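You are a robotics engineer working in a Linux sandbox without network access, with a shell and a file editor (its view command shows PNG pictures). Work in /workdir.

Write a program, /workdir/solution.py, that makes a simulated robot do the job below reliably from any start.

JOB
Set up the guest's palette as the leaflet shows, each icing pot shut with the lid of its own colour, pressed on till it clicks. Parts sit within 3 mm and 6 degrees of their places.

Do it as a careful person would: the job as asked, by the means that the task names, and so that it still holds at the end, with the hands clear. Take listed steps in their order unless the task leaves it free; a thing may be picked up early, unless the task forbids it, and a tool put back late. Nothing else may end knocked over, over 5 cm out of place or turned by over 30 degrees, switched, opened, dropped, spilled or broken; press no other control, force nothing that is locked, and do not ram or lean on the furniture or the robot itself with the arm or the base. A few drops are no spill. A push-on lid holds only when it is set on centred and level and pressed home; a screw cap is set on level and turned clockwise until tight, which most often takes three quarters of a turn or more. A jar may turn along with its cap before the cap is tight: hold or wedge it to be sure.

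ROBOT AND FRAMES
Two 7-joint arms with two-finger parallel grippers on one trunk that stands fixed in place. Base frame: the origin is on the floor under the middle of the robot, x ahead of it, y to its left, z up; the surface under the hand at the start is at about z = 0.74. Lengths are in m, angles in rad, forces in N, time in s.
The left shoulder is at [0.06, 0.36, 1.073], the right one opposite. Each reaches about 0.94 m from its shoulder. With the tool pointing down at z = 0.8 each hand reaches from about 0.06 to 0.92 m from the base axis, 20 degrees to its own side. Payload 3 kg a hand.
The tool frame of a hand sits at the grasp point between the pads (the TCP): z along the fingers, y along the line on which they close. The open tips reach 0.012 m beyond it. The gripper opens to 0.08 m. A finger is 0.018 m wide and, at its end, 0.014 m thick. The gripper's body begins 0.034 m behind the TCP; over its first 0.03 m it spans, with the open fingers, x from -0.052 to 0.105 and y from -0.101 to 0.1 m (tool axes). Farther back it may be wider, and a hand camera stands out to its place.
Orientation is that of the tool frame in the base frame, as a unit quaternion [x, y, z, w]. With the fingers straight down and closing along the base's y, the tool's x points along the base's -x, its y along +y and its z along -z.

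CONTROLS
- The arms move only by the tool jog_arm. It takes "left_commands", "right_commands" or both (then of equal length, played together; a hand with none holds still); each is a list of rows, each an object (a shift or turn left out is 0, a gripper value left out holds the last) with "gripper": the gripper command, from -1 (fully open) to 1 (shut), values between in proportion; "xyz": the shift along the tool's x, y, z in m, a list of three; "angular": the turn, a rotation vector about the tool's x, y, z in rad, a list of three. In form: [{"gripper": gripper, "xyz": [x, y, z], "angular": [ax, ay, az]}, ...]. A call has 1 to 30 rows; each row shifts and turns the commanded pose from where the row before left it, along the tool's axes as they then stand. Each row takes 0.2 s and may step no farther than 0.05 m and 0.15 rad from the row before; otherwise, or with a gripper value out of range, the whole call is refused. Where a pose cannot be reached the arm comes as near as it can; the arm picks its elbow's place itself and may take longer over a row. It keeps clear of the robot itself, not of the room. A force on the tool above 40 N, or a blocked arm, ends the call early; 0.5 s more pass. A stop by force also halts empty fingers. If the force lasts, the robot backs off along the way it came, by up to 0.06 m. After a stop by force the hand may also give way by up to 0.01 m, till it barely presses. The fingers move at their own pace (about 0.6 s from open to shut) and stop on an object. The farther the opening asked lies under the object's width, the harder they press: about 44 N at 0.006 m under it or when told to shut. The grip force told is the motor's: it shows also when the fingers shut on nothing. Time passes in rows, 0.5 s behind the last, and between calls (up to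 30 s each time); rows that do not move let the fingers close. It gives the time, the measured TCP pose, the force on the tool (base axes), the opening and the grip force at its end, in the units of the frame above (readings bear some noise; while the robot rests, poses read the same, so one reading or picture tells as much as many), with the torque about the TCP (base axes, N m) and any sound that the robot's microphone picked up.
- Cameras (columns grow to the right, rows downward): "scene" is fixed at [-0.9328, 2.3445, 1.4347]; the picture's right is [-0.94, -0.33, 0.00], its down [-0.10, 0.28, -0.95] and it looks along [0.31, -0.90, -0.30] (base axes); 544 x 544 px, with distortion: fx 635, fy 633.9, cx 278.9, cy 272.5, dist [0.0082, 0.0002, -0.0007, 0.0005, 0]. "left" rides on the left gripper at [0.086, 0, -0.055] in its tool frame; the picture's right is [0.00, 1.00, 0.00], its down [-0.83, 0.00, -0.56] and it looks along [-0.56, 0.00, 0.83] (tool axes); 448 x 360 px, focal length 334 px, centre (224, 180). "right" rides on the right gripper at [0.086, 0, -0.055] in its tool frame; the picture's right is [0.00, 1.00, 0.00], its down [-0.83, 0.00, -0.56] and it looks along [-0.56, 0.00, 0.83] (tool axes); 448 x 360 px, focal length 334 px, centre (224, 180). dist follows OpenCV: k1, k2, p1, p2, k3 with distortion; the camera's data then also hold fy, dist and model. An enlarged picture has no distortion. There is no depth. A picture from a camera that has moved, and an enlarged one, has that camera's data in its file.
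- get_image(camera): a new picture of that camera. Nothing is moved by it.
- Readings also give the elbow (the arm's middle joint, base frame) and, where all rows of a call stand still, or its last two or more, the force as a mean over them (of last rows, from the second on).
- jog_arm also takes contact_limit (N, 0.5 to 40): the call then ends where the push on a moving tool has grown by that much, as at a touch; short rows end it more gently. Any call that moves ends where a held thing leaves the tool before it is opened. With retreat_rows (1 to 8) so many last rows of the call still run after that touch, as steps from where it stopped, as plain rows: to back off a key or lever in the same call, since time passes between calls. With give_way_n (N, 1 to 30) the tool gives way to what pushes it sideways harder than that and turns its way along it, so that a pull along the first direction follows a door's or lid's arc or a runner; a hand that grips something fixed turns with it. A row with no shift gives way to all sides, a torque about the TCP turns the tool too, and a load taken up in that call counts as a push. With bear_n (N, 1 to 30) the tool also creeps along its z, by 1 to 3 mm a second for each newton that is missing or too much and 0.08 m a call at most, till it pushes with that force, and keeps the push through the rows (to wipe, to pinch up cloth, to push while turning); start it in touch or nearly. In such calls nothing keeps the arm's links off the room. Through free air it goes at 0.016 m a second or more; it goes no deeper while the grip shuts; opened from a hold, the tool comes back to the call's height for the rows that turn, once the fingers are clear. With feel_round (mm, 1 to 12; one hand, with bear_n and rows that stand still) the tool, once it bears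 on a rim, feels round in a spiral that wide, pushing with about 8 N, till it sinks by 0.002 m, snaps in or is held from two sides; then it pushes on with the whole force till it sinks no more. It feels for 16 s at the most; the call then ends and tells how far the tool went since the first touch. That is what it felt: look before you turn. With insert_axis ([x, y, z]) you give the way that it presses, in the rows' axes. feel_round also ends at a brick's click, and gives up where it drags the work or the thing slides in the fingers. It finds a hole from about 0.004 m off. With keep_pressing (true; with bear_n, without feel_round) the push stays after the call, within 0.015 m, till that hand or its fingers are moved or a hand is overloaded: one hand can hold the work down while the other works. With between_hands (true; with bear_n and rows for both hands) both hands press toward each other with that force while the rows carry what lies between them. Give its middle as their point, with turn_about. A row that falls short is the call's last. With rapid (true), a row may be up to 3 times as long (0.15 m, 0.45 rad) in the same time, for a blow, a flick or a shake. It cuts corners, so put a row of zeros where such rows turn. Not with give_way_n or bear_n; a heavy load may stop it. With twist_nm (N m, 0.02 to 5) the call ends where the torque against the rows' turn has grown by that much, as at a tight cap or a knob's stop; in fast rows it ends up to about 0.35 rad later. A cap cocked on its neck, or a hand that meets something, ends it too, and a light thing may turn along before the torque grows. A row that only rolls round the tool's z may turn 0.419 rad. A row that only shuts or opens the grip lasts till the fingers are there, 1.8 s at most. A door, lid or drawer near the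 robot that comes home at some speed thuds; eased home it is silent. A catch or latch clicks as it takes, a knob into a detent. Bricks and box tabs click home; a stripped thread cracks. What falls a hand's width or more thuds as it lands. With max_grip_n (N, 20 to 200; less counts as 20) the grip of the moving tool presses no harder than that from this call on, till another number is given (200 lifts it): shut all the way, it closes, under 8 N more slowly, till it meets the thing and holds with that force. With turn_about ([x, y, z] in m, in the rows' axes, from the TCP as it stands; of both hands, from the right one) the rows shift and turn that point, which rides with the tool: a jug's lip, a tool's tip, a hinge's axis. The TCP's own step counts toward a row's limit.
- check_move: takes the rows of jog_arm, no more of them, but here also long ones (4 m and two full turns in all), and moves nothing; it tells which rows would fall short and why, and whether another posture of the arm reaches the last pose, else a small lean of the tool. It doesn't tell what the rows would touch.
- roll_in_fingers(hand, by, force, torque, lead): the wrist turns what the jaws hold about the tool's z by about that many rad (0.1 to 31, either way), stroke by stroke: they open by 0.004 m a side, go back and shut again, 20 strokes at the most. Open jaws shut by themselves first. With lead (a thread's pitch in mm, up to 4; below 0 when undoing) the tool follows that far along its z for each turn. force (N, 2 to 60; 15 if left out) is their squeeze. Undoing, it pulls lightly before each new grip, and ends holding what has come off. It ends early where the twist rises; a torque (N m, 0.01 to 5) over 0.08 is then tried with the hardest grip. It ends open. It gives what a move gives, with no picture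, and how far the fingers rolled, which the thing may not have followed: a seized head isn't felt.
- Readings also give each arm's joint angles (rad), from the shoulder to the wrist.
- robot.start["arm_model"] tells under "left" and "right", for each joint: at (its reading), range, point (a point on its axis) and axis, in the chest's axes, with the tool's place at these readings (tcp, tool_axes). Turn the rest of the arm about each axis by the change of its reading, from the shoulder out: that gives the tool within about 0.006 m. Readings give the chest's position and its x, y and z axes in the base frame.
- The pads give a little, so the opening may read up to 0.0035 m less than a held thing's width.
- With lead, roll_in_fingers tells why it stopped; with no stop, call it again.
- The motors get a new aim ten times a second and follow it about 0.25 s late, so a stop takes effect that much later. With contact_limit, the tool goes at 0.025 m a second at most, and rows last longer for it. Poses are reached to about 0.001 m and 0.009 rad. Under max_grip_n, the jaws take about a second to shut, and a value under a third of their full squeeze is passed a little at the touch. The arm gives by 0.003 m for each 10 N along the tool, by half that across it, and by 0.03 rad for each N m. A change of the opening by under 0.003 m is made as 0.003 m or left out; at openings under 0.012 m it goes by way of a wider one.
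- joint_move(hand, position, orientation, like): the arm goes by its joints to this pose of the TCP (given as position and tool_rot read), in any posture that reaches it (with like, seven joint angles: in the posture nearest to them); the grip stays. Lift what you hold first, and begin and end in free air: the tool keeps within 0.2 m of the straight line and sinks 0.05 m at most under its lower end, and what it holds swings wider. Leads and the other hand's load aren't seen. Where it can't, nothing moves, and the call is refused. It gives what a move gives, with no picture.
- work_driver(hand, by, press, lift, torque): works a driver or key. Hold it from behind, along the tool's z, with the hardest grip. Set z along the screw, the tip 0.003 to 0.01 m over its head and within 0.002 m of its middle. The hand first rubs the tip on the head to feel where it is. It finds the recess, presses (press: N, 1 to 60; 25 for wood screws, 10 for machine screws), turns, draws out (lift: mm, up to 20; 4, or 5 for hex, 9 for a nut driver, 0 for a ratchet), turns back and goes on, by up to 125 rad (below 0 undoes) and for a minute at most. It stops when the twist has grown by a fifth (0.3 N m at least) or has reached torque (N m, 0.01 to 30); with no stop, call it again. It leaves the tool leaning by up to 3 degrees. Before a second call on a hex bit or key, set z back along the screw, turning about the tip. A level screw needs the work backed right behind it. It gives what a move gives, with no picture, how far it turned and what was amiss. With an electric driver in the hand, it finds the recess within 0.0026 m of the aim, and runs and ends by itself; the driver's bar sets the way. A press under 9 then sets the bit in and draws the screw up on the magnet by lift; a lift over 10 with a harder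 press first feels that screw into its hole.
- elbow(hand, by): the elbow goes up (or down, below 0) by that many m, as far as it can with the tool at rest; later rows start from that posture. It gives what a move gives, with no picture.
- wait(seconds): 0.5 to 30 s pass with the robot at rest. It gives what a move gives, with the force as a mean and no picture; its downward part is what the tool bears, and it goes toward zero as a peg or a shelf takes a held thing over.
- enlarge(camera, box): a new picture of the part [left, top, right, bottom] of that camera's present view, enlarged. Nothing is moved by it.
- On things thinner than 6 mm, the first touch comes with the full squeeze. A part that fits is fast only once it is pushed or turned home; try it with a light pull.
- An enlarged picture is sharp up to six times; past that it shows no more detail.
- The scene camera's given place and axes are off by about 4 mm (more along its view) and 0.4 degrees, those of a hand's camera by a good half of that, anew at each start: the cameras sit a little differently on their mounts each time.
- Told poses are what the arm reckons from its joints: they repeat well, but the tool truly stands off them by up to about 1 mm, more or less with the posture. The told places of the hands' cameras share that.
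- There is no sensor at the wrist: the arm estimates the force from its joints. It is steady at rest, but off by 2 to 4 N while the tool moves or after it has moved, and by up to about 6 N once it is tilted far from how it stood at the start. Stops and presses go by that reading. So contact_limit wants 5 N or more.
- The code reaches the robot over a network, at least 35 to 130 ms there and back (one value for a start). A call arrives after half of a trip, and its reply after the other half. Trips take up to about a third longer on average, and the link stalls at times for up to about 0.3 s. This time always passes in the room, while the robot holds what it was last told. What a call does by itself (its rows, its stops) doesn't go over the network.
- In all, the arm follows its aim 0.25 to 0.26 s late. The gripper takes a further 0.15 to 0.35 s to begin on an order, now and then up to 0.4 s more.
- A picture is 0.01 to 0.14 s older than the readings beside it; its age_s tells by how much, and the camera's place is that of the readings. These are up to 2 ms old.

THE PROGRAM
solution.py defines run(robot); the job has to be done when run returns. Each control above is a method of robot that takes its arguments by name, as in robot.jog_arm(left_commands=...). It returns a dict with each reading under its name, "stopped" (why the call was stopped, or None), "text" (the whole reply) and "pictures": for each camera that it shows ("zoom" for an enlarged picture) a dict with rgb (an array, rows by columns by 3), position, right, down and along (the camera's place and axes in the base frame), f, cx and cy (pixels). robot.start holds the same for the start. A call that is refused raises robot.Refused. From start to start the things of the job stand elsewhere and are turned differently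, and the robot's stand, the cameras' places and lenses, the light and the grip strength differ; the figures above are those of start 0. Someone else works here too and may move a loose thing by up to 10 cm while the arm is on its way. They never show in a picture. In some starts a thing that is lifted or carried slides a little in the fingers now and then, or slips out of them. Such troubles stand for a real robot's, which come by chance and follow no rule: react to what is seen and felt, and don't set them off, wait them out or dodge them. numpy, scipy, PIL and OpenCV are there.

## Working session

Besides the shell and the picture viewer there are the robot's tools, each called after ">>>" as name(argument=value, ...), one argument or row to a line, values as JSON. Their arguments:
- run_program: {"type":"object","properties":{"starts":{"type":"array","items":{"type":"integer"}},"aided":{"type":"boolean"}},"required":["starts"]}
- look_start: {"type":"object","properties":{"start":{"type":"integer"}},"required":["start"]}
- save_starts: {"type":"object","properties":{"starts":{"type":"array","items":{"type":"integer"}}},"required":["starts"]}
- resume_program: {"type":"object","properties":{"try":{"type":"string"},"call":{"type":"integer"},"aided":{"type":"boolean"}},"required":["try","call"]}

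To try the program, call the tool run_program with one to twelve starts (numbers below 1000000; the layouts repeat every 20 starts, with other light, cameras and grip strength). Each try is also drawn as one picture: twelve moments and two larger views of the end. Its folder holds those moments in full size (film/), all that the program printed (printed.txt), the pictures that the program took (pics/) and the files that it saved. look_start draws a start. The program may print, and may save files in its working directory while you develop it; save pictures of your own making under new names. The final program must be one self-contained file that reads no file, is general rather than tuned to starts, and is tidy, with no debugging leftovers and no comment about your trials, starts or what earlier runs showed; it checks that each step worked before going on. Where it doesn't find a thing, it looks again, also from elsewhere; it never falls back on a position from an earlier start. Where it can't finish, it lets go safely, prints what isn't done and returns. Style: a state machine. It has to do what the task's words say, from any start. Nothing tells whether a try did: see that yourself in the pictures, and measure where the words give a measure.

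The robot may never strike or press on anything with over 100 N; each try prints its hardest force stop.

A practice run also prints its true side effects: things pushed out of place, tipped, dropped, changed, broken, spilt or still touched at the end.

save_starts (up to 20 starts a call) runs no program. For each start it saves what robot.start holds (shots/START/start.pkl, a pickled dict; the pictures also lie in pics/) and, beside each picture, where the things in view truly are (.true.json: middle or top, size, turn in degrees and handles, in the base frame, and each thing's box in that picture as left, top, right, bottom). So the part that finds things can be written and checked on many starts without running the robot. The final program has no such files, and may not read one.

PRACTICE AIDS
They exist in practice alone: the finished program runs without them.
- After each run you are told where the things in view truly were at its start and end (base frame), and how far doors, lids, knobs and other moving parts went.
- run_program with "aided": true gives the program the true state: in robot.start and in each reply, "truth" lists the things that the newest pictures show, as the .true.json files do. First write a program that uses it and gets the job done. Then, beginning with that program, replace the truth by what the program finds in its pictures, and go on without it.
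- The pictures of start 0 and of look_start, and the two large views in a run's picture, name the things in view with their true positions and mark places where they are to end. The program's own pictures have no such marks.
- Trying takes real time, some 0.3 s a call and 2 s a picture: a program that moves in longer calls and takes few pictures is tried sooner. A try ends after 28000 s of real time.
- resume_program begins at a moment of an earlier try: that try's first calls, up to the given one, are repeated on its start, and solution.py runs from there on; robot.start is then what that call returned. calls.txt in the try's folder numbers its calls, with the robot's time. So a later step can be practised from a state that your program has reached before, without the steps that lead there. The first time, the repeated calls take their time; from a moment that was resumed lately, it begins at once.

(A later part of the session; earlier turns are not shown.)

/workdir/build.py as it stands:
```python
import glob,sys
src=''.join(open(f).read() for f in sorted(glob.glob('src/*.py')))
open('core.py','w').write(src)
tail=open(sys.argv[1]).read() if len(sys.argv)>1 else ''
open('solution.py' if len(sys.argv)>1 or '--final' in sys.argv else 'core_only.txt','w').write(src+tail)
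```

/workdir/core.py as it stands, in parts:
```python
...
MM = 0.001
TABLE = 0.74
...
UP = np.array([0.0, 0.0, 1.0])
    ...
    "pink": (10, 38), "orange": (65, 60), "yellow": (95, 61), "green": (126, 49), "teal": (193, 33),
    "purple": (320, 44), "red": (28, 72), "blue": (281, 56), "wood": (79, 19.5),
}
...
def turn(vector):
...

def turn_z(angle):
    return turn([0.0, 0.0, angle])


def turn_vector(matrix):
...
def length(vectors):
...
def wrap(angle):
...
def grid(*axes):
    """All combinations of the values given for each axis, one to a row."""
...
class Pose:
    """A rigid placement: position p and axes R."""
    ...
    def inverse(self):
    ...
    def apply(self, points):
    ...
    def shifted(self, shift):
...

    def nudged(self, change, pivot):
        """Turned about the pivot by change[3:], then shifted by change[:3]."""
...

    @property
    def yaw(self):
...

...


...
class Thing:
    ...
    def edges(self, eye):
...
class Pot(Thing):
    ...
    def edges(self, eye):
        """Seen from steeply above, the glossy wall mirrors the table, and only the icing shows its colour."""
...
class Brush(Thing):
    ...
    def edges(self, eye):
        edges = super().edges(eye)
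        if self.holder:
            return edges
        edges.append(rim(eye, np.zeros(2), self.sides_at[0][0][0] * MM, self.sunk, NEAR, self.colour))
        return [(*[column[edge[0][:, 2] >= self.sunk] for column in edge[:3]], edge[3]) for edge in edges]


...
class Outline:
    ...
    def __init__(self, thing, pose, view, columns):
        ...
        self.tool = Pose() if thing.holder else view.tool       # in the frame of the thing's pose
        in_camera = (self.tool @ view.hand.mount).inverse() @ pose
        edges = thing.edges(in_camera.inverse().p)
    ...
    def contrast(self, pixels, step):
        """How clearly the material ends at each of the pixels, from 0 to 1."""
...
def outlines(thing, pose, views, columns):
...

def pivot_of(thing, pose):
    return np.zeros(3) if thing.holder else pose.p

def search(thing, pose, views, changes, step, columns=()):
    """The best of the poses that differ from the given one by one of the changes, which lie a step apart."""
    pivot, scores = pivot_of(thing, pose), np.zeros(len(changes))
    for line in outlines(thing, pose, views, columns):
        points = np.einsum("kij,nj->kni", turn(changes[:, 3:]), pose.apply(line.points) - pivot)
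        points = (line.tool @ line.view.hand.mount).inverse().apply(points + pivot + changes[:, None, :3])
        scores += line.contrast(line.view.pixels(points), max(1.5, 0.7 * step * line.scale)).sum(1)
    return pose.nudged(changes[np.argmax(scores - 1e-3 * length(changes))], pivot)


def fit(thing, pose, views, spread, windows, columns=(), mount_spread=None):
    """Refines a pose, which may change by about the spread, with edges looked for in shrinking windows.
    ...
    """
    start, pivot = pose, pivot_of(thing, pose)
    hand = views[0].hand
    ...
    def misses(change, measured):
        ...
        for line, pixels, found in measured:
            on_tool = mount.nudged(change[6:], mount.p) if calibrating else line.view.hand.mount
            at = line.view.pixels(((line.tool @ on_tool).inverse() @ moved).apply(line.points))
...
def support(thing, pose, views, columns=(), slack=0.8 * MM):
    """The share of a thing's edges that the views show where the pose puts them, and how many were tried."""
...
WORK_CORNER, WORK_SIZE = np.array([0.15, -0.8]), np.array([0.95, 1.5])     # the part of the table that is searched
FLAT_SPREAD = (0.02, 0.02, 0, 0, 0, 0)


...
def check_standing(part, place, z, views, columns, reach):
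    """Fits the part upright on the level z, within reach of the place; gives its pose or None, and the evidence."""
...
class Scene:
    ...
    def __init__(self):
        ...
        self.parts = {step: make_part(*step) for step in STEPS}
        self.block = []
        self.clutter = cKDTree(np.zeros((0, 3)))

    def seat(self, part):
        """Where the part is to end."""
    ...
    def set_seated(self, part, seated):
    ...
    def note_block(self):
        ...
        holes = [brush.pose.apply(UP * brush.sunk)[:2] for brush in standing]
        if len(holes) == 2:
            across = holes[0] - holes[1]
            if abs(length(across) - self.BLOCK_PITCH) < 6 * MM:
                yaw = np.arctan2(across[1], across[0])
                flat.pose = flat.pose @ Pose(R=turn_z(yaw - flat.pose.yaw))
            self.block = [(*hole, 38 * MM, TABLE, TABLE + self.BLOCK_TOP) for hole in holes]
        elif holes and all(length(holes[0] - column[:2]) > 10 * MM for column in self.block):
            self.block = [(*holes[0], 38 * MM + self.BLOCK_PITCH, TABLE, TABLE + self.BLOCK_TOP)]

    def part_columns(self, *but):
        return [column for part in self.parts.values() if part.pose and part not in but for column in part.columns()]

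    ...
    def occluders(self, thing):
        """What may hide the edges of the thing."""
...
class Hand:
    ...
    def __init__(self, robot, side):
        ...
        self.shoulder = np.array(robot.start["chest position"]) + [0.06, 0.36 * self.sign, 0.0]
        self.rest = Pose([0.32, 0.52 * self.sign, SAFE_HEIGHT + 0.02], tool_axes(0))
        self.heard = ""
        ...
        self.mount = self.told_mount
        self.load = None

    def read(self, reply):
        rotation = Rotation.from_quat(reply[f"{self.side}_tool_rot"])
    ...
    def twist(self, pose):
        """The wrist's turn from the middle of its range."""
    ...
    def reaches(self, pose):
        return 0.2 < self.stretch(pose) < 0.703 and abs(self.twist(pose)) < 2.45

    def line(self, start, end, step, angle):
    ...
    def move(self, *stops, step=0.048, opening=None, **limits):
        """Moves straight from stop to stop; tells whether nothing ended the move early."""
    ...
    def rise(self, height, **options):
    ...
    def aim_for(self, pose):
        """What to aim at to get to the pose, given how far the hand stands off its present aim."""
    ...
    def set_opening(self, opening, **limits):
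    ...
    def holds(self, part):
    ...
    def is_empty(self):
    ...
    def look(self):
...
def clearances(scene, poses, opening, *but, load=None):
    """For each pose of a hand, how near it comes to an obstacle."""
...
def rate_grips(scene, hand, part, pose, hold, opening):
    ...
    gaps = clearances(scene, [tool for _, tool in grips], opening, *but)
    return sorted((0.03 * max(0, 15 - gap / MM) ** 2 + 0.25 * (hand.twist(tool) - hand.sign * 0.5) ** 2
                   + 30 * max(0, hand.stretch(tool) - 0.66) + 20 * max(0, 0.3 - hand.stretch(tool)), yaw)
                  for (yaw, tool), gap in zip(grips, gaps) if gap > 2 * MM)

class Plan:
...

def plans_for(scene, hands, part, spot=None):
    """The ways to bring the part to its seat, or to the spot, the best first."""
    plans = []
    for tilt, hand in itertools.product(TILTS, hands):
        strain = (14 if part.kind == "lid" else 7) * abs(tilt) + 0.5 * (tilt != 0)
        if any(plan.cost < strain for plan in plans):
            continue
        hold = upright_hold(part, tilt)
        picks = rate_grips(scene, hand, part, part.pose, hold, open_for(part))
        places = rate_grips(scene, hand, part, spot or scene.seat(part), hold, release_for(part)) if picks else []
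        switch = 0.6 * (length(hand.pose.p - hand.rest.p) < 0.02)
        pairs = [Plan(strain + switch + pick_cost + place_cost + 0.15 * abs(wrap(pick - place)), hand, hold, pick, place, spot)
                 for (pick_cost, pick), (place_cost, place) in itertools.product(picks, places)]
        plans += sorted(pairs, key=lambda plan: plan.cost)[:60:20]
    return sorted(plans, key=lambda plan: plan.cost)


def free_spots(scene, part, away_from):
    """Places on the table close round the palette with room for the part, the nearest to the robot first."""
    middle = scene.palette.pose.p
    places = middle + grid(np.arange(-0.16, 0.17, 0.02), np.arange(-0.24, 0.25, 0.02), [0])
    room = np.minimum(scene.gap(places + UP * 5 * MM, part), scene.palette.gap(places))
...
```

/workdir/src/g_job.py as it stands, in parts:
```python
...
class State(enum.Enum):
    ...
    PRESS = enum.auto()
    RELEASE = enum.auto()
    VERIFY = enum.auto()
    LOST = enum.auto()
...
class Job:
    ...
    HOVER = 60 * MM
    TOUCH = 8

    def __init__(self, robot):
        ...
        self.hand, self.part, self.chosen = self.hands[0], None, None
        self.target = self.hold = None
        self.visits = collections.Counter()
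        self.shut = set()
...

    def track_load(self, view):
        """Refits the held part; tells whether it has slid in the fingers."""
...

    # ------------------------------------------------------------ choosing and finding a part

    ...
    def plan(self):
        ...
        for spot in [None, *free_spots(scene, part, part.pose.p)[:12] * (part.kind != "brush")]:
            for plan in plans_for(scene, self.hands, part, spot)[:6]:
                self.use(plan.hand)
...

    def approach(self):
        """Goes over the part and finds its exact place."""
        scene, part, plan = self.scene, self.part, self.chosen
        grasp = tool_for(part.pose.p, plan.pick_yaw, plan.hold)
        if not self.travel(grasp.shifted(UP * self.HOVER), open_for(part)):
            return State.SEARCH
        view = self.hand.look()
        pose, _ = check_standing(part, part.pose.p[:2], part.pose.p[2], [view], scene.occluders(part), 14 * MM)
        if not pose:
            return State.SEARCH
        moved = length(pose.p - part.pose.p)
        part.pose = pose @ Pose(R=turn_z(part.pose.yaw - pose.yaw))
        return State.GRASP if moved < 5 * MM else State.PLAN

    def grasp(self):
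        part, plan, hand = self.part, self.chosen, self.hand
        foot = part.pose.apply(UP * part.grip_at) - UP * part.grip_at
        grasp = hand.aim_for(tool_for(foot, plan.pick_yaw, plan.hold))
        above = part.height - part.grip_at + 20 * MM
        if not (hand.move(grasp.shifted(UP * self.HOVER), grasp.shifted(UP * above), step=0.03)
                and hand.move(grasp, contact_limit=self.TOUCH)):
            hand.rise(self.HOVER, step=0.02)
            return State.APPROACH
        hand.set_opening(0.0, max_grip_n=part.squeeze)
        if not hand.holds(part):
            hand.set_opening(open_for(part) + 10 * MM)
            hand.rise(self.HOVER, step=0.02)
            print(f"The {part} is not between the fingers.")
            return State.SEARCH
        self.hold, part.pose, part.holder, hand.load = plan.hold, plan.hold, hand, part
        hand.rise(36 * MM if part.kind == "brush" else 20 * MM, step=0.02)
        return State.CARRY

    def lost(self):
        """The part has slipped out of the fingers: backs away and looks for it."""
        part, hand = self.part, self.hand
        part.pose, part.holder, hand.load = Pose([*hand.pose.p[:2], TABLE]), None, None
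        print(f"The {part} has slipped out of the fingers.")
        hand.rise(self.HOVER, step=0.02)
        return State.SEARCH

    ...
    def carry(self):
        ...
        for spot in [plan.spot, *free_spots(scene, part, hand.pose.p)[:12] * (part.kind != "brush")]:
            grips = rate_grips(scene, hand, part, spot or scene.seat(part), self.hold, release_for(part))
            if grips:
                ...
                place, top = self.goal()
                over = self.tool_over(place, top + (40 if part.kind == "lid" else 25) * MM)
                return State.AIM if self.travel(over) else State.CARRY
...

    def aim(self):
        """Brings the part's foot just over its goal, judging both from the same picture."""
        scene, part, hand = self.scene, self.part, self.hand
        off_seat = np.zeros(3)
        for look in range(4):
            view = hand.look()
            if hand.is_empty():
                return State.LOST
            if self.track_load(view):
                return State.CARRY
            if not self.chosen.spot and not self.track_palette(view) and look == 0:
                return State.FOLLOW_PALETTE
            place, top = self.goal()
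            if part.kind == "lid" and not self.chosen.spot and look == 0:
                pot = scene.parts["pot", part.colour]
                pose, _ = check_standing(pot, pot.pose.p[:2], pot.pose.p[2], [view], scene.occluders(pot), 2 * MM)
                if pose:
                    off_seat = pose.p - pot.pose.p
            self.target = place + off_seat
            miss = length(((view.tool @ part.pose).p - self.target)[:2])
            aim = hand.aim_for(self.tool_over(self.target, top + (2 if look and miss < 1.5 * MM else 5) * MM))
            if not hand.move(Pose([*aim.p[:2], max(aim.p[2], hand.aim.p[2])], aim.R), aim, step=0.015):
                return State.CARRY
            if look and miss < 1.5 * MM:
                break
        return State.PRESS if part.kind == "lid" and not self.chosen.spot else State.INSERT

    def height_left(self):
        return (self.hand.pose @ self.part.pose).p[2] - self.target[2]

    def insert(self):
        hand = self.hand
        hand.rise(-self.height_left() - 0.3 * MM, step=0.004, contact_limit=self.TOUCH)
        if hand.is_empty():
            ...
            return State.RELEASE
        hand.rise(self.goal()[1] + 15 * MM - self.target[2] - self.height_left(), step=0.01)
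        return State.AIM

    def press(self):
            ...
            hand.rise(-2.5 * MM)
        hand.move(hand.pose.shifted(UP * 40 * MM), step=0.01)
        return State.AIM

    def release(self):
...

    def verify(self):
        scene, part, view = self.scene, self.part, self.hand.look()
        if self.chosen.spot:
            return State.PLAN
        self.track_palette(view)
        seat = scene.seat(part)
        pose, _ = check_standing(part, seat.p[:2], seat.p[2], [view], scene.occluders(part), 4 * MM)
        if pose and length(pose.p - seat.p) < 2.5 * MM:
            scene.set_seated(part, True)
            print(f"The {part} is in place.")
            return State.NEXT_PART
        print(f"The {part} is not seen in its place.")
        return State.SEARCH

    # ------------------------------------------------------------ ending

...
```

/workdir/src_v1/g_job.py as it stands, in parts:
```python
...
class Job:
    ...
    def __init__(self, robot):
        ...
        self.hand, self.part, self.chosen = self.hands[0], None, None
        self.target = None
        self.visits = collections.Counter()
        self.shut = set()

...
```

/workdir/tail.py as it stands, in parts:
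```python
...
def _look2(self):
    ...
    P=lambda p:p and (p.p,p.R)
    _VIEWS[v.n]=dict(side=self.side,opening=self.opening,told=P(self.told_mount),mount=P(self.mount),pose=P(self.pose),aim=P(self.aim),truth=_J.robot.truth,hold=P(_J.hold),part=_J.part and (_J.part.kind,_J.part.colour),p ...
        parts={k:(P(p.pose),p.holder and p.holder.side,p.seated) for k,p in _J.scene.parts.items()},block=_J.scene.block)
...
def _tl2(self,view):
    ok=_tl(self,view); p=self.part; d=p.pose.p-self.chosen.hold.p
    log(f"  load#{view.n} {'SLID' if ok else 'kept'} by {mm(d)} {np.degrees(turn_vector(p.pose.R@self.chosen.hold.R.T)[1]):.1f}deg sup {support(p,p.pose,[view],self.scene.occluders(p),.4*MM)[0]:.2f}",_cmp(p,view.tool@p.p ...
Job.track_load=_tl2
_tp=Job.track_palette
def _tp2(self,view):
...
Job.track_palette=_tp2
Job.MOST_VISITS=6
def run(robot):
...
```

View /workdir/v/a.png

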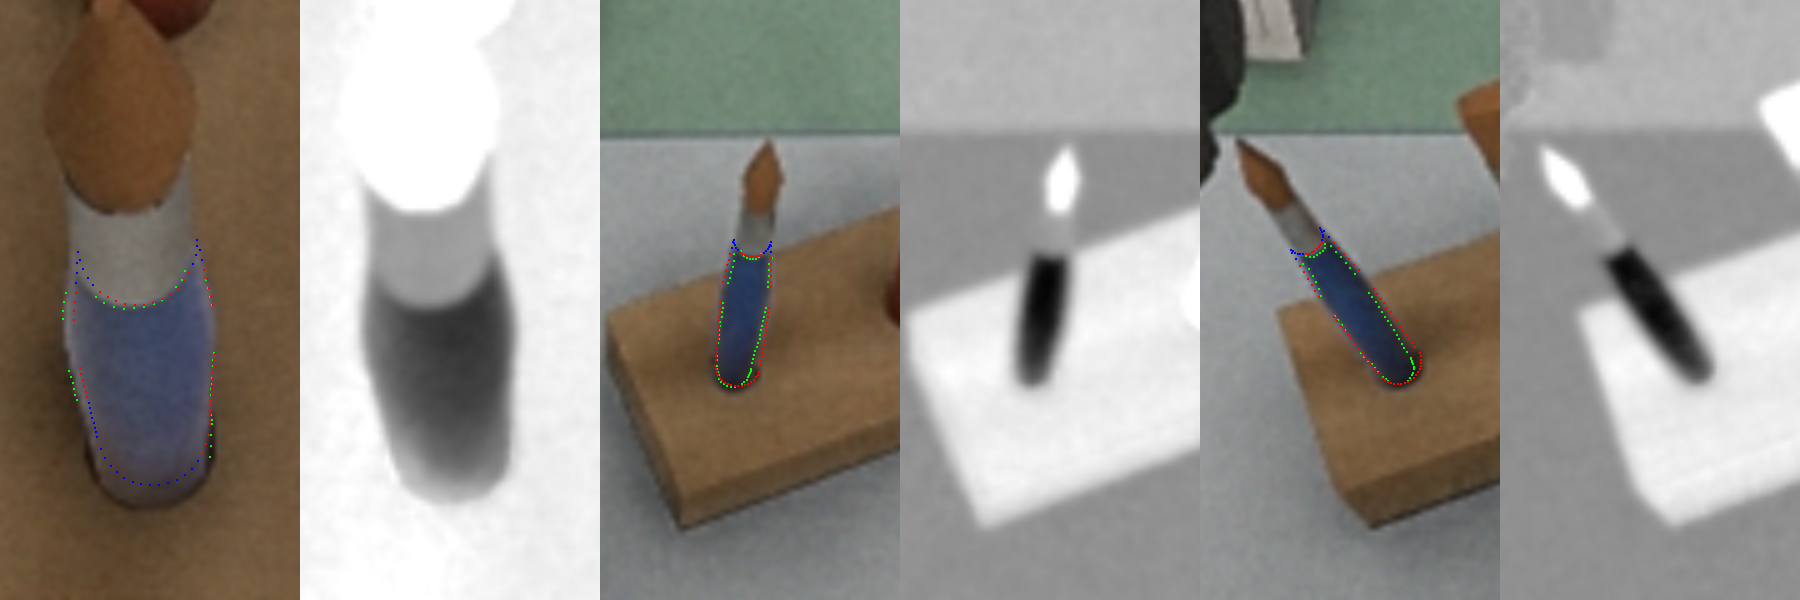

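```bash
cd /workdir && cat > ed.py <<'E'
def sub(f,a,b,n=1):
    s=open(f).read(); assert s.count(a)>=1,(f,a); open(f,'w').write(s.replace(a,b,n))
def between(f,a,b,new):
    s=open(f).read(); i=s.index(a); j=s.index(b,i) if b else len(s); open(f,'w').write(s[:i]+new+s[j:])
A,B,C,D,E,F,G=['src/'+n+'.py' for n in 'a_head b_vision c_find d_stereo e_scene f_hand g_job'.split()]
E
python - <<'X'
from ed import *
between(A,"    def nudged(","    @property",'''    def nudged(self, change, pivot=(0.0, 0.0, 0.0)):
        """Turned about the pivot by change[3:] and shifted by change[:3], all in its own frame."""
        R = turn(change[3:])
        return self @ Pose(change[:3] + pivot - R @ pivot, R)

    def swung(self, angle, about):
        """Turned about the vertical through a point."""
        return Pose(about, turn_z(angle)) @ self.shifted(-about)

''')
sub(A,'"blue": (281, 56)','"blue": (281, 46)')
between(B,"def pivot_of(","def fit(",'''def search(thing, pose, views, changes, step, columns=()):
    """The best of the poses that differ from the given one by one of the changes, which lie a step apart."""
    pivot, scores = UP * thing.grip_at, np.zeros(len(changes))
    for line in outlines(thing, pose, views, columns):
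        points = np.einsum("kij,nj->kni", turn(changes[:, 3:]), line.points - pivot) + pivot + changes[:, None, :3]
        pixels = line.view.pixels(line.in_camera.apply(points))
        scores += line.contrast(pixels, max(1.5, 0.7 * step * line.scale)).sum(1)
    return pose.nudged(changes[np.argmax(scores - 1e-3 * length(changes))], pivot)


''')
sub(B,"start, pivot = pose, pivot_of(thing, pose)","start, pivot = pose, UP * thing.grip_at")
sub(B,"mount.nudged(change[6:], mount.p)","mount.nudged(change[6:])",2)
sub(B,"in_camera = (self.tool @ view.hand.mount).inverse() @ pose","self.in_camera = in_camera = (self.tool @ view.hand.mount).inverse() @ pose")
sub(B,"def turn_z" if False else '''        if self.holder:
            return edges
        edges.append''','''        if self.holder:
            return edges
        if length(eye[:2]) < 0.3 * (eye[2] - self.sunk):     # from above, the glossy handle shows no colour
            return [(*[column[:0] for column in edges[0][:3]], self.colour)]
        edges.append''')
sub(E,"        self.block = []\n","        self.block, self.blade_yaw = [], 0.0\n")
between(E,"        if len(holes) == 2:","    def part_columns",'''        if len(holes) == 2:
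            across = holes[0] - holes[1]
            if abs(length(across) - self.BLOCK_PITCH) < 6 * MM:
                self.blade_yaw = np.arctan2(across[1], across[0])
            self.block = [(*hole, 38 * MM, TABLE, TABLE + self.BLOCK_TOP) for hole in holes]
        elif holes and all(length(holes[0] - column[:2]) > 10 * MM for column in self.block):
            self.block = [(*holes[0], 38 * MM + self.BLOCK_PITCH, TABLE, TABLE + self.BLOCK_TOP)]
        if flat in standing:
            flat.pose = flat.pose @ Pose(R=turn_z(self.blade_yaw - flat.pose.yaw))

''')
sub(F,"Pose([0.32, 0.52 * self.sign,","Pose([0.28, 0.6 * self.sign,")
sub(F,'''        return 0.2 < self.stretch(pose) < 0.703 and abs(self.twist(pose)) < 2.45
''','''        """Whether the pose is within the arm's range, and clear of the other arm at rest."""
        other_arm = np.array([self.shoulder, self.rest.p])[:, None, :2] * [1, -1]
        return (0.203 < self.stretch(pose) < 0.703 and abs(self.twist(pose)) < 2.45
                and length(other_arm - pose.apply([0 * UP, -0.2 * UP])[:, :2]).min() > 0.32)

    def effort(self, pose):
        """How near the pose comes to the arm's limits, and how far it lies on the other arm's side."""
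        stretch = self.stretch(pose)
        return (0.25 * (self.twist(pose) - self.sign * 0.5) ** 2 + 30 * max(0, stretch - 0.66)
                + 30 * max(0, 0.24 - stretch) + 5 * max(0, -self.sign * pose.p[1] - 0.1))
''')
between(F,"    return sorted((0.03 * max(0, 15 - gap","                  for (yaw, tool)",'''    return sorted((0.03 * max(0, 15 - gap / MM) ** 2 + hand.effort(tool), yaw)
''')
between(F,"def plans_for(","def free_spots",'''def plans_for(scene, hands, part, spot=None):
    """The ways to bring the part to its seat, or to the spot: a few for each hand, the best first."""
    plans = []
    for hand in hands:
        own = []
        for tilt in TILTS:
            strain = (14 if part.kind == "lid" else 7) * abs(tilt) + 0.5 * (tilt != 0)
            strain += 0.6 * (length(hand.pose.p - hand.rest.p) < 0.02) + 3 * hand.failures[part]
            if sum(plan.cost < strain for plan in own) >= 3:
                continue
            hold = upright_hold(part, tilt)
            picks = rate_grips(scene, hand, part, part.pose, hold, open_for(part))
            places = rate_grips(scene, hand, part, spot or scene.seat(part), hold, release_for(part)) if picks else []
            pairs = sorted((pick_cost + place_cost + 0.15 * abs(wrap(pick - place)), pick, place)
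                           for (pick_cost, pick), (place_cost, place) in itertools.product(picks, places))
            own += [Plan(strain + cost, hand, hold, pick, place, spot) for cost, pick, place in pairs[:120:40]]
        plans += sorted(own, key=lambda plan: plan.cost)[:4]
    return sorted(plans, key=lambda plan: plan.cost)


''')
sub(F,"        self.load = None\n","        self.load = None\n        self.failures = collections.Counter()       # how often it didn't get to each part\n")
between(G,"    def track_load(self, view):","    # ------------------------------------------------------------ choosing",'''    def fit_hold(self, view, reach):
        """Refits the held part where it has not slid: its height in the fingers is known from the grasp."""
        part, columns, lean = self.part, self.scene.occluders(self.part), 0.02 * (self.part.kind == "brush")
        steps = np.arange(-reach, reach + MM / 2, MM)
        pose = search(part, part.pose, [view], grid(steps, [0], [0], [0], np.arange(-4, 5) * lean / 2, [0]), MM, columns)
        return fit(part, pose, [view], (reach + 0.1 * MM, 0.5 * MM, 0, 0, lean, 0), CLOSE_WINDOWS, columns)

    def track_load(self, view):
        """Refits the held part; tells whether it has slid down in the fingers or turned about the pads."""
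        part, columns = self.part, self.scene.occluders(self.part)
        changes = grid([0], [0], np.arange(-24, 9) * MM, [0], np.arange(-20, 21) * 0.02, [0])
        slid = search(part, part.pose, [view], changes, MM, columns)
        slid = fit(part, slid, [view], (0.3 * MM, 0.5 * MM, 3 * MM, 0, 0.05, 0), CLOSE_WINDOWS, columns)
        kept = self.fit_hold(view, 0.0)
        kept_share, slid_share = (support(part, pose, [view], columns, 0.4 * MM)[0] for pose in (kept, slid))
        has_slid = slid_share > max(kept_share + 0.1, 0.5)
        part.pose = slid if has_slid else kept
        return has_slid

    def inspect(self, pose, reach):
        """Finds the part standing near the pose, under the hand; turns the hand for a second view if need be."""
        scene, part, hand = self.scene, self.part, self.hand
        views, home = [hand.look()], hand.aim

        def check(views):
            return check_standing(part, pose.p[:2], pose.p[2], views, scene.occluders(part), reach)[0]

        found = None if part.kind == "brush" else check(views)
        for angle in () if found else (1.0, -1.0, 0.6, -0.6):
            aside = home.swung(angle, pose.p)
            way = hand.line(home, aside, 0.02, 0.12)
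            if hand.reaches(aside) and clearances(scene, way, hand.opening, part).min() > 10 * MM:
                hand.move(aside)
                views.append(hand.look())
                hand.move(home)
                break
        return found or check(views) or check(views[1:]), views[0]

''')
sub(C,'FLAT_SPREAD = (0.02, 0.02, 0, 0, 0, 0)\n','CLOSE_WINDOWS = (2 * MM, MM, 0.7 * MM)\n')
sub(G,"for plan in plans_for(scene, self.hands, part, spot)[:6]:","for plan in plans_for(scene, self.hands, part, spot):")
between(G,"    def approach(self):","    def lost(self):",'''    def approach(self):
        """Goes over the part and finds its exact place."""
        scene, part, plan, hand = self.scene, self.part, self.chosen, self.hand
        grasp = tool_for(part.pose.p, plan.pick_yaw, plan.hold)
        if not self.travel(grasp.shifted(UP * self.HOVER), open_for(part)):
            hand.failures[part] += 1
            self.fly(hand, hand.rest)
            return State.PLAN
        pose, _ = self.inspect(part.pose, 14 * MM)
        if not pose:
            return State.SEARCH
        moved = length(pose.p - part.pose.p)
        part.pose = pose @ Pose(R=turn_z(part.pose.yaw - pose.yaw))
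        return State.GRASP if moved < 5 * MM else State.PLAN

    def grasp(self):
        part, plan, hand = self.part, self.chosen, self.hand
        foot = part.pose.apply(UP * part.grip_at) - UP * part.grip_at
        grasp = hand.aim_for(tool_for(foot, plan.pick_yaw, plan.hold))
        above = part.height - part.grip_at + 20 * MM
        if not (hand.move(grasp.shifted(UP * self.HOVER), grasp.shifted(UP * above), step=0.03)
                and hand.move(grasp, contact_limit=self.TOUCH)):
            hand.rise(self.HOVER, step=0.02)
            return State.SEARCH
        hand.set_opening(0.0, max_grip_n=part.squeeze)
        if not hand.holds(part):
            edgewise = isinstance(part, FlatBrush) and not hand.is_empty()
            hand.set_opening(open_for(part) + 10 * MM)
            hand.rise(self.HOVER, step=0.02)
            print(f"The {part} is not between the fingers as it should be.")
            if edgewise:
                part.pose = part.pose @ Pose(R=turn_z(np.pi / 2))
            return State.PLAN if edgewise else State.SEARCH
        standing_height = (hand.pose @ plan.hold).p[2]
        part.pose = plan.hold @ Pose(UP * (foot[2] - standing_height))
        part.holder, hand.load = hand, part
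        part.pose = self.fit_hold(hand.look(), 5 * MM)
        hand.rise(36 * MM if part.kind == "brush" else 20 * MM, step=0.02)
        return State.CARRY

''')
sub(G,"self.target = self.hold = None\n","self.target = None\n        self.misses = collections.Counter()\n")
sub(G,"spot or scene.seat(part), self.hold, release_for(part))","spot or scene.seat(part), part.pose, release_for(part))")
sub(G,'top + (40 if part.kind == "lid" else 25) * MM)','top + (25 if part.kind == "brush" else 40) * MM)')
between(G,"    def aim(self):","    def height_left(self):",'''    def aim(self):
        """Brings the part's foot just over its goal, judging both from the same picture."""
        scene, part, hand, spot = self.scene, self.part, self.hand, self.chosen.spot
        view = hand.look()
        if hand.is_empty():
            return State.LOST
        if self.track_load(view):
            return State.CARRY
        if not spot and not self.track_palette(view):
            return State.FOLLOW_PALETTE
        self.target, top = self.goal()
        if part.kind == "lid" and not spot:
            pot = scene.parts["pot", part.colour]
            pose, _ = check_standing(pot, pot.pose.p[:2], pot.pose.p[2], [view], scene.occluders(pot), 2 * MM)
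            if pose:
                self.target = self.target + pose.p - pot.pose.p
        probe = self.PROBES[self.misses[part] % len(self.PROBES)]
        self.target = self.target + turn_z(self.chosen.place_yaw) @ [*probe, 0.0] * MM
        for clearance in (6 * MM, 2.5 * MM):
            aim = hand.aim_for(self.tool_over(self.target, top + clearance))
            if not hand.move(Pose([*aim.p[:2], max(aim.p[2], hand.aim.p[2])], aim.R), aim, step=0.015):
                return State.CARRY
        return State.PRESS if part.kind == "lid" and not spot else State.INSERT

    def missed(self):
        """The part has met the edge of its seat: backs off for another aim."""
        self.misses[self.part] += 1
        self.hand.move(self.hand.pose.shifted(UP * 15 * MM), step=0.01)
        return State.CARRY

''')
sub(G,'''        hand.rise(self.goal()[1] + 15 * MM - self.target[2] - self.height_left(), step=0.01)
        return State.AIM
''','''        return State.MISSED
''')
sub(G,'''        hand.move(hand.pose.shifted(UP * 40 * MM), step=0.01)
        return State.AIM
''','''        return State.MISSED
''')
sub(G,"    RELEASE = enum.auto()\n","    MISSED = enum.auto()\n    RELEASE = enum.auto()\n")
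sub(G,"    TOUCH = 8\n","    TOUCH = 7\n    # Offsets in mm to aim at after each miss, first along the camera's view, in which it judges worst.\n    PROBES = ((0, 0), (1.8, 0), (-1.8, 0), (0, 1.5), (0, -1.5), (3.6, 0), (-3.6, 0))\n")
sub(G,"step=0.004, contact_limit=self.TOUCH","step=0.0025, contact_limit=self.TOUCH",2)
between(G,"    def verify(self):","    # ------------------------------------------------------------ ending",'''    def verify(self):
        scene, part = self.scene, self.part
        if self.chosen.spot:
            return State.PLAN
        pose, view = self.inspect(part.pose, 4 * MM)
        self.track_palette(view)
        if pose and length(pose.apply(UP * 20 * MM) - scene.seat(part).apply(UP * 20 * MM)) < 3 * MM:
            scene.set_seated(part, True)
            print(f"The {part} is in place.")
            return State.NEXT_PART
        print(f"The {part} is not seen in its place.")
        return State.SEARCH

''')
T='tail.py'
sub(T,"hold=P(_J.hold),","")
sub(T,"Job.MOST_VISITS=6","Job.MOST_VISITS=10")
sub(T,'''    ok=_tl(self,view); p=self.part; d=p.pose.p-self.chosen.hold.p
    log(f"  load#{view.n} {'SLID' if ok else 'kept'} by {mm(d)} {np.degrees(turn_vector(p.pose.R@self.chosen.hold.R.T)[1]):.1f}deg''','''    p=self.part; b=p.pose; ok=_tl(self,view); D=b.inverse()@p.pose; d=D.apply(UP*p.grip_at)-UP*p.grip_at
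    log(f"  load#{view.n} {'SLID' if ok else 'kept'} by {mm(d)} {np.degrees(turn_vector(D.R)[1]):.1f}deg kin {_cmp(p,view.tool@b)}''')
sub(T,"_tp=Job.track_palette",'''_fh=Job.fit_hold
def _fh2(self,view,reach):
    r=_fh(self,view,reach); p=self.part
    if reach: D=p.pose.inverse()@r; log(f"  hold#{view.n} by {mm(D.apply(UP*p.grip_at)-UP*p.grip_at)} {np.degrees(turn_vector(D.R)[1]):.1f}deg sup %.2f/%d w {self.hand.opening} f {self.hand.squeeze}"%support(p,r,[view],self.scene.occluders(p),.4*MM),_cmp(p,view.tool@r))
    return r
Job.fit_hold=_fh2
_tp=Job.track_palette''')
X
grep -n "np.arange(-4, 5) \* lean" src/g_job.py; python build.py tail.py; sed -n 1,30p t_find.py
```

```text
155:        pose = search(part, part.pose, [view], grid(steps, [0], [0], [0], np.arange(-4, 5) * lean / 2, [0]), MM, columns)
from tv import *
import sys,time
NAME={'pot':'icing pot','lid':'pot lid','shaker':'sprinkle shaker'}
for s in map(int,sys.argv[1:]):
    t=time.time(); h,V=survey(s); T=truth(s); P=Palette()
    st=pickle.load(open(f'shots/{s}/start.pkl','rb'))
    p0=spot_palette(P,[View(st['pictures'][k],h[k]) for k in h])
    p=spot_palette(P,V); tp=[t for t in T if t['name']=='welled palette'][0]
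    for side in h:
        vs=[v for v in V if v.hand.side==side]
        fit(P,Pose([*tp['centre'][:2],TABLE],turn_z(np.radians(tp['yaw']))),vs,[.0005,.0005,0,0,0,.01],[5e-3,3e-3,1.5e-3,1e-3],mount_spread=[.003]*3+[.005]*3)
    out=f"{s} pal {None if p0 is None else np.round((p0.p-tp['centre'])[:2]*1000)} {np.round((p.p-tp['centre'])[:2]*1000)} {np.degrees(p.yaw)-tp['yaw']:.1f} |"
    for kind,col in STEPS:
        q=make_part(kind,col); z=TABLE+(.004 if kind=='brush' else 0)
        cols=lambda pl:[]
        r=spot_standing(q,z,V,cols)
        if r is None: out+=f' MISSING-{col}-{kind}'; continue
        nm=NAME.get(kind) or ('flat brush' if col=='red' else 'round brush')
        c=r.apply(UP*q.height/2)
        d=min([length(c[:2]-t['centre'][:2]) for t in T if t['name']==nm] or [9])
        sh=support(q,r,V,cols(r.p[:2]))[0]
        out+=f" {d*1000:.1f}/{sh*100:.0f}" if d<.02 else f" ?/{sh*100:.0f}"
    print(out,'%.0fs'%(time.time()-t),flush=True)
```

```bash
cd /workdir && sed -i 's/cols=lambda pl:\[\]/cols=[]/; s/cols(r.p\[:2\])/cols/' t_find.py && cat > t3.py <<'E'
from tv import *
import re,sys,collections
class J(Job):
    def __init__(s): pass
def T(v): return v.truth['things'] if isinstance(v.truth,dict) else v.truth
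st=collections.defaultdict(list)
for run in sys.argv[1:]:
    R=Replay(run); L=open(R.dir+'/log.txt').read()
    for m in re.finditer(r'\] grasp [^\n]*\n(?:  hold[^\n]*\n)?[^\n]*carry[^\n]*\n[^\n]*aim[^\n]*\n  load#(\d+)',L):
        n=int(m[1]); v,sc,p=R.get(n); j=J(); j.scene=sc; j.part=p
        ref=p.pose=j.fit_hold(v,5*MM)
        sup=support(p,ref,[v],sc.occluders(p),.4*MM)
        false=j.track_load(v); res=[]
        for dz,a in ((2,0),(5,0),(10,0),(0,3),(3,-8)):
            p.pose=ref.nudged(np.array([0,0,dz*MM,0,np.radians(a),0]),UP*p.grip_at)
            s=j.track_load(v); D=ref.inverse()@p.pose
            res.append((s,D.p[0]*1e3,D.p[2]*1e3,np.degrees(turn_vector(D.R)[1])))
        res=np.array(res); st[p.kind].append(np.c_[res,np.full(5,false),np.full(5,sup[0])])
        if false or np.abs(res[:,1:]).max()>2.5: print(run,n,p,false,sup[0].round(2),res.round(1).tolist())
for k,a in st.items():
    a=np.array(a); print(k,len(a),'false',a[:,0,4].sum(),'sup',a[:,0,5].min().round(2),a[:,0,5].mean().round(2),'det',a[:,:,0].mean(0),'\n rms',np.sqrt((a[:,:,1:4]**2).mean(0)).T.round(1).tolist())
E
python build.py; (python t_find.py 0 3 6 9 14 17 > o1.txt &) ; python t3.py 010_start{0,1,2,3,4,5}; sleep 20; cat o1.txt
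```

```text
010_start0 64 green pot False 0.76 [[1.0, 0.2, -0.1, -0.3], [1.0, 0.2, -0.1, -0.3], [1.0, 0.2, -0.1, -0.3], [0.0, -1.5, 0.0, 3.0], [1.0, 0.5, -0.5, -0.1]]
010_start0 80 pink pot False 0.78 [[1.0, -0.7, 0.4, 1.6], [1.0, -0.7, 0.4, 1.6], [1.0, -0.7, 0.4, 1.6], [0.0, -1.5, 0.0, 3.0], [1.0, -0.5, 0.0, 1.9]]
010_start0 112 teal pot True 0.52 [[1.0, -0.3, -1.3, 0.6], [1.0, -0.3, -1.3, 0.6], [1.0, -0.3, -1.3, 0.6], [0.0, -1.6, 0.0, 3.0], [1.0, -0.9, -1.1, 2.8]]
010_start0 132 orange pot False 0.79 [[1.0, -0.0, -0.1, 0.1], [1.0, -0.0, -0.1, 0.1], [1.0, -0.0, -0.1, 0.1], [0.0, -1.5, 0.0, 3.0], [1.0, 0.2, -0.5, 0.5]]
010_start0 159 purple pot False 0.69 [[1.0, -0.1, -0.3, 0.6], [1.0, -0.1, -0.3, 0.6], [1.0, -0.8, 0.5, 1.6], [0.0, -1.5, 0.0, 3.0], [1.0, 0.2, -0.6, 0.7]]
010_start0 177 teal lid False 0.92 [[1.0, -0.0, -0.2, 1.0], [1.0, -0.0, -0.2, 1.0], [1.0, -0.0, -0.2, 1.0], [0.0, -0.3, 0.0, 3.0], [1.0, 0.6, -0.7, 0.3]]
010_start0 217 purple lid True 0.58 [[1.0, -0.2, 0.7, 2.3], [1.0, -0.3, 0.3, 3.3], [1.0, -0.5, 0.2, 5.0], [1.0, -0.1, 0.6, 2.2], [1.0, 0.4, 0.2, 1.8]]
010_start0 237 green lid True 0.78 [[1.0, -0.0, 0.2, 1.1], [1.0, -0.1, 0.3, 1.6], [1.0, -0.1, 0.3, 1.6], [1.0, -0.0, 0.2, 1.0], [1.0, 0.3, -0.1, 0.9]]
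010_start0 284 yellow lid True 0.69 [[1.0, -0.1, -0.3, 1.2], [1.0, 0.0, -0.4, 1.0], [1.0, -0.0, -0.4, 1.3], [0.0, -0.3, 0.0, 3.0], [1.0, 0.5, -0.8, 0.6]]
010_start0 322 black shaker False 0.86 [[1.0, 7.1, -10.1, -7.8], [1.0, 7.1, -10.0, -7.8], [0.0, 0.0, 10.0, 0.0], [1.0, 6.7, -9.4, -8.1], [0.0, 7.2, 3.5, -8.0]]
010_start1 64 green pot False 0.68 [[1.0, 0.2, -0.0, -0.3], [1.0, 0.2, -0.0, -0.3], [1.0, 0.2, -0.0, -0.3], [0.0, -1.5, 0.0, 3.0], [1.0, 0.5, -0.9, 0.6]]
010_start1 80 pink pot False 0.79 [[1.0, 0.0, -0.0, -0.1], [1.0, 0.0, -0.0, -0.1], [1.0, -0.6, 0.4, 1.6], [0.0, -1.5, 0.0, 3.0], [1.0, 0.3, -0.3, 0.1]]
010_start1 96 yellow pot False 0.74 [[1.0, -0.1, -0.2, 0.3], [1.0, -0.1, -0.2, 0.3], [1.0, -0.1, -0.2, 0.3], [0.0, -1.5, 0.0, 3.0], [1.0, 0.2, -0.9, 1.0]]
010_start1 115 teal pot False 0.67 [[1.0, -0.7, -0.4, 1.3], [1.0, -0.7, -0.4, 1.3], [1.0, -0.7, -0.4, 1.3], [0.0, -1.5, 0.0, 3.0], [1.0, -0.5, -0.8, 1.7]]
010_start1 150 purple pot False 0.66 [[1.0, -0.1, -0.2, 0.5], [1.0, -0.1, -0.2, 0.5], [1.0, -0.1, -0.2, 0.5], [0.0, -1.5, 0.0, 3.0], [1.0, 0.1, -0.5, 0.7]]
010_start1 167 teal lid True 0.74 [[1.0, 0.0, -0.4, 1.1], [1.0, 0.0, -0.4, 1.1], [1.0, 0.1, -0.5, 0.9], [0.0, -0.3, 0.0, 3.0], [1.0, 0.6, -0.8, 0.5]]
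010_start1 187 orange lid True 0.87 [[1.0, -0.0, -0.2, 1.3], [1.0, -0.0, -0.2, 1.3], [1.0, -0.0, -0.2, 1.3], [0.0, -0.3, 0.0, 3.0], [1.0, 0.5, -0.6, 0.6]]
010_start1 207 purple lid True 0.67 [[1.0, -0.1, -0.0, 1.6], [1.0, -0.1, 0.0, 1.6], [1.0, 0.0, -0.0, 1.3], [0.0, -0.3, 0.0, 3.0], [1.0, 0.6, -0.4, 1.0]]
010_start1 241 green lid True 0.7 [[1.0, 0.0, -0.2, 0.8], [1.0, -0.0, -0.2, 1.0], [1.0, 0.1, -0.2, 0.6], [1.0, 0.0, -0.2, 0.8], [1.0, 0.5, -0.5, 0.1]]
010_start1 261 pink lid False 0.81 [[1.0, -0.0, -0.2, 0.8], [1.0, -0.0, -0.2, 0.8], [1.0, -0.0, -0.2, 0.8], [0.0, -0.3, 0.0, 3.0], [1.0, 0.6, -0.6, 0.1]]
010_start1 282 yellow lid False 0.58 [[1.0, -0.4, 0.8, 3.2], [0.0, -0.0, 5.0, 0.0], [0.0, 0.0, 10.0, 0.0], [1.0, -0.0, -0.0, 0.8], [1.0, 0.3, -0.2, 1.2]]
010_start1 322 white shaker True 0.72 [[1.0, -0.5, -0.0, 0.5], [1.0, -0.5, -0.0, 0.5], [1.0, -2.1, 2.1, 2.3], [1.0, -0.5, -0.0, 0.5], [1.0, -0.3, -0.4, 0.8]]
010_start1 338 black shaker False 0.76 [[1.0, 8.9, -10.9, -9.9], [1.0, 8.9, -10.9, -9.9], [0.0, -0.0, 10.0, 0.0], [1.0, 10.9, -13.1, -13.2], [0.0, 7.2, 3.5, -8.0]]
010_start2 73 green pot False 0.75 [[1.0, 0.0, -0.1, 0.0], [1.0, 0.0, -0.1, 0.0], [1.0, 0.0, -0.1, 0.0], [0.0, -1.5, 0.0, 3.0], [1.0, 0.3, -0.4, 0.3]]
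010_start2 89 pink pot False 0.77 [[1.0, 0.1, -0.2, 0.1], [1.0, -0.8, 0.6, 1.7], [1.0, -0.8, 0.6, 1.7], [0.0, -1.5, 0.0, 3.0], [1.0, 0.3, -0.6, 0.4]]
010_start2 105 yellow pot False 0.78 [[1.0, -0.0, -0.1, 0.2], [1.0, -0.0, -0.1, 0.2], [1.0, -0.0, -0.1, 0.2], [0.0, -1.5, 0.0, 3.0], [1.0, 0.2, -0.6, 0.6]]
010_start2 123 teal pot False 0.71 [[1.0, -0.1, -0.2, 0.2], [1.0, -0.8, 0.4, 1.7], [1.0, -0.8, 0.4, 1.7], [0.0, -1.5, 0.0, 3.0], [1.0, 0.2, -0.5, 0.4]]
010_start2 142 orange pot True 0.51 [[1.0, -1.6, -0.5, 2.9], [1.0, -1.6, -0.5, 2.9], [1.0, -1.6, -0.5, 2.9], [1.0, -0.7, -1.3, 1.4], [1.0, -1.2, -1.6, 3.9]]
010_start2 158 purple pot False 0.61 [[1.0, -1.9, -0.0, 3.4], [1.0, -1.9, -0.0, 3.4], [1.0, -1.9, -0.0, 3.4], [0.0, -1.6, 0.0, 3.0], [1.0, -0.7, -1.2, 2.4]]
010_start3 64 green pot False 0.8 [[1.0, -0.3, 0.0, 0.4], [1.0, -0.3, 0.0, 0.4], [1.0, -0.3, 0.0, 0.4], [0.0, -1.4, 0.0, 3.0], [1.0, -0.8, 0.2, 2.1]]
010_start3 80 pink pot False 0.72 [[1.0, -0.2, -0.1, 0.4], [1.0, -0.2, -0.1, 0.4], [1.0, -0.2, -0.1, 0.4], [0.0, -1.4, 0.0, 3.0], [1.0, 0.1, -0.4, 0.6]]
010_start3 96 yellow pot False 0.65 [[1.0, -0.3, -0.2, 0.6], [1.0, -0.3, -0.2, 0.6], [1.0, -0.3, -0.2, 0.6], [0.0, -1.4, 0.0, 3.0], [1.0, -1.0, 0.0, 2.6]]
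010_start3 114 teal pot False 0.75 [[1.0, -0.9, 0.7, 1.4], [1.0, -0.9, 0.7, 1.4], [1.0, -0.9, 0.7, 1.4], [0.0, -1.4, 0.0, 3.0], [1.0, -0.7, 0.2, 2.1]]
010_start3 130 orange pot False 0.82 [[1.0, -0.4, -0.2, 0.9], [1.0, -0.4, -0.2, 0.9], [1.0, -0.4, -0.2, 0.9], [0.0, -1.4, 0.0, 3.0], [1.0, -0.8, -0.1, 2.5]]
010_start3 307 white shaker True 0.73 [[1.0, -4.4, 4.3, 4.8], [1.0, -4.4, 4.3, 4.8], [1.0, -5.5, 5.7, 5.8], [1.0, -3.7, 3.3, 4.2], [1.0, -4.4, 4.4, 4.7]]
010_start4 62 green pot False 0.78 [[1.0, -0.2, -0.1, 0.4], [1.0, -0.2, -0.1, 0.4], [1.0, -1.0, 0.4, 2.2], [0.0, -1.4, 0.0, 3.0], [1.0, -0.8, 0.1, 2.3]]
010_start4 78 pink pot False 0.71 [[1.0, -1.1, 0.8, 1.7], [1.0, -0.3, -0.2, 0.7], [1.0, -0.3, -0.2, 0.7], [0.0, -1.4, 0.0, 3.0], [1.0, 0.1, -0.5, 0.6]]
010_start4 96 yellow pot False 0.78 [[1.0, -0.1, -0.1, 0.2], [1.0, -0.1, -0.1, 0.2], [1.0, -0.1, -0.1, 0.2], [0.0, -1.4, 0.0, 3.0], [1.0, 0.2, -0.4, 0.3]]
010_start4 129 orange pot False 0.78 [[1.0, -0.1, -0.3, 0.5], [1.0, -0.1, -0.3, 0.5], [1.0, -0.1, -0.3, 0.5], [0.0, -1.4, 0.0, 3.0], [1.0, -0.6, -0.1, 2.2]]
010_start4 147 purple pot False 0.7 [[1.0, -0.1, 0.0, 0.2], [1.0, -0.1, 0.0, 0.2], [1.0, -0.1, 0.0, 0.2], [0.0, -1.5, 0.0, 3.0], [1.0, 0.2, -0.5, 0.6]]
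010_start4 211 purple lid False 0.49 [[1.0, 0.3, -1.2, -4.5], [1.0, -0.4, 1.4, 4.1], [1.0, -0.6, 1.2, 5.5], [1.0, 0.2, -1.1, -4.6], [1.0, -0.1, 1.1, 3.8]]
010_start4 231 green lid True 0.54 [[1.0, 0.0, -0.5, 1.2], [1.0, 0.0, -0.5, 1.2], [1.0, -0.0, -0.5, 1.4], [0.0, -0.3, 0.0, 3.0], [1.0, 0.5, -0.9, 0.7]]
010_start4 312 white shaker False 0.92 [[1.0, -0.1, 0.0, 0.1], [1.0, -0.1, 0.0, 0.1], [1.0, -1.3, 1.6, 1.4], [0.0, -2.7, 0.1, 3.0], [1.0, 0.2, -0.5, 0.4]]
010_start4 329 black shaker True 0.49 [[0.0, -0.0, 2.0, 0.0], [1.0, 6.6, -9.2, -7.5], [1.0, 6.6, -9.2, -7.5], [1.0, 0.8, -1.0, -0.9], [1.0, 8.2, -11.8, -6.7]]
010_start4 346 red brush False 0.69 [[1.0, 10.0, 0.2, -5.9], [1.0, 10.0, 0.2, -5.9], [1.0, 10.1, 0.2, -6.0], [0.0, -0.0, 0.0, 0.0], [1.0, 9.6, -0.2, -5.3]]
010_start5 64 green pot False 0.78 [[1.0, 0.1, -0.2, 0.1], [1.0, 0.1, -0.2, 0.1], [1.0, 0.1, -0.2, 0.1], [0.0, -1.5, 0.0, 3.0], [1.0, 0.4, -0.7, 0.4]]
010_start5 116 teal pot False 0.68 [[1.0, -0.1, -0.0, 0.2], [1.0, -0.1, -0.0, 0.2], [1.0, -0.8, 0.6, 1.5], [0.0, -1.5, 0.0, 3.0], [1.0, 0.2, -0.4, 0.3]]
010_start5 211 orange lid True 0.47 [[1.0, -0.4, 1.4, 4.2], [1.0, -0.4, 1.3, 4.5], [0.0, 0.0, 10.0, 0.0], [1.0, -0.4, 1.3, 4.2], [1.0, -0.1, 1.2, 4.1]]
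pot 36 false 2.0 sup 0.51 0.73 det [1.   1.   1.   0.25 1.  ] 
 rms [[0.5, 0.5, 0.6, 1.3, 0.5], [0.3, 0.3, 0.4, 0.2, 0.6], [1.0, 1.0, 1.2, 2.6, 1.5]]
lid 27 false 9.0 sup 0.47 0.78 det [1.   0.96 0.93 0.74 1.  ] 
 rms [[0.1, 0.1, 0.2, 0.2, 0.5], [0.4, 1.1, 2.7, 0.4, 0.6], [1.6, 1.6, 1.7, 2.1, 1.3]]
shaker 7 false 3.0 sup 0.49 0.78 det [0.86 1.   0.71 0.86 0.71] 
 rms [[4.6, 5.3, 3.4, 5.2, 5.2], [5.9, 6.8, 6.8, 6.2, 5.1], [5.1, 5.8, 3.7, 6.2, 5.3]]
brush 1 false 0.0 sup 0.69 0.69 det [1. 1. 1. 0. 1.] 
 rms [[10.0, 10.0, 10.1, 0.0, 9.6], [0.2, 0.2, 0.2, 0.0, 0.2], [5.9, 5.9, 6.0, 0.0, 5.3]]
0 pal [ 1. -1.] [-1.  2.] -0.0 | 0.5/94 0.2/100 0.9/100 0.6/100 0.7/84 0.8/100 ?/94 0.9/86 1.0/100 0.9/100 0.4/98 0.3/100 0.5/82 0.4/75 1.5/99 0.9/88 17s
3 pal [ 1. -3.] [-2. -1.] 0.1 | 0.8/100 1.2/100 1.1/89 0.9/100 1.3/100 1.8/81 ?/97 0.5/100 1.3/89 0.6/100 1.0/100 1.0/100 0.4/77 0.6/72 1.0/100 0.8/83 16s
6 pal [1. 2.] [0. 1.] -0.1 | 1.2/100 0.9/98 0.5/100 0.5/99 1.1/83 1.0/100 ?/100 0.7/94 0.8/100 0.7/92 0.2/99 0.4/100 0.7/80 0.7/77 1.5/98 1.9/83 14s
```

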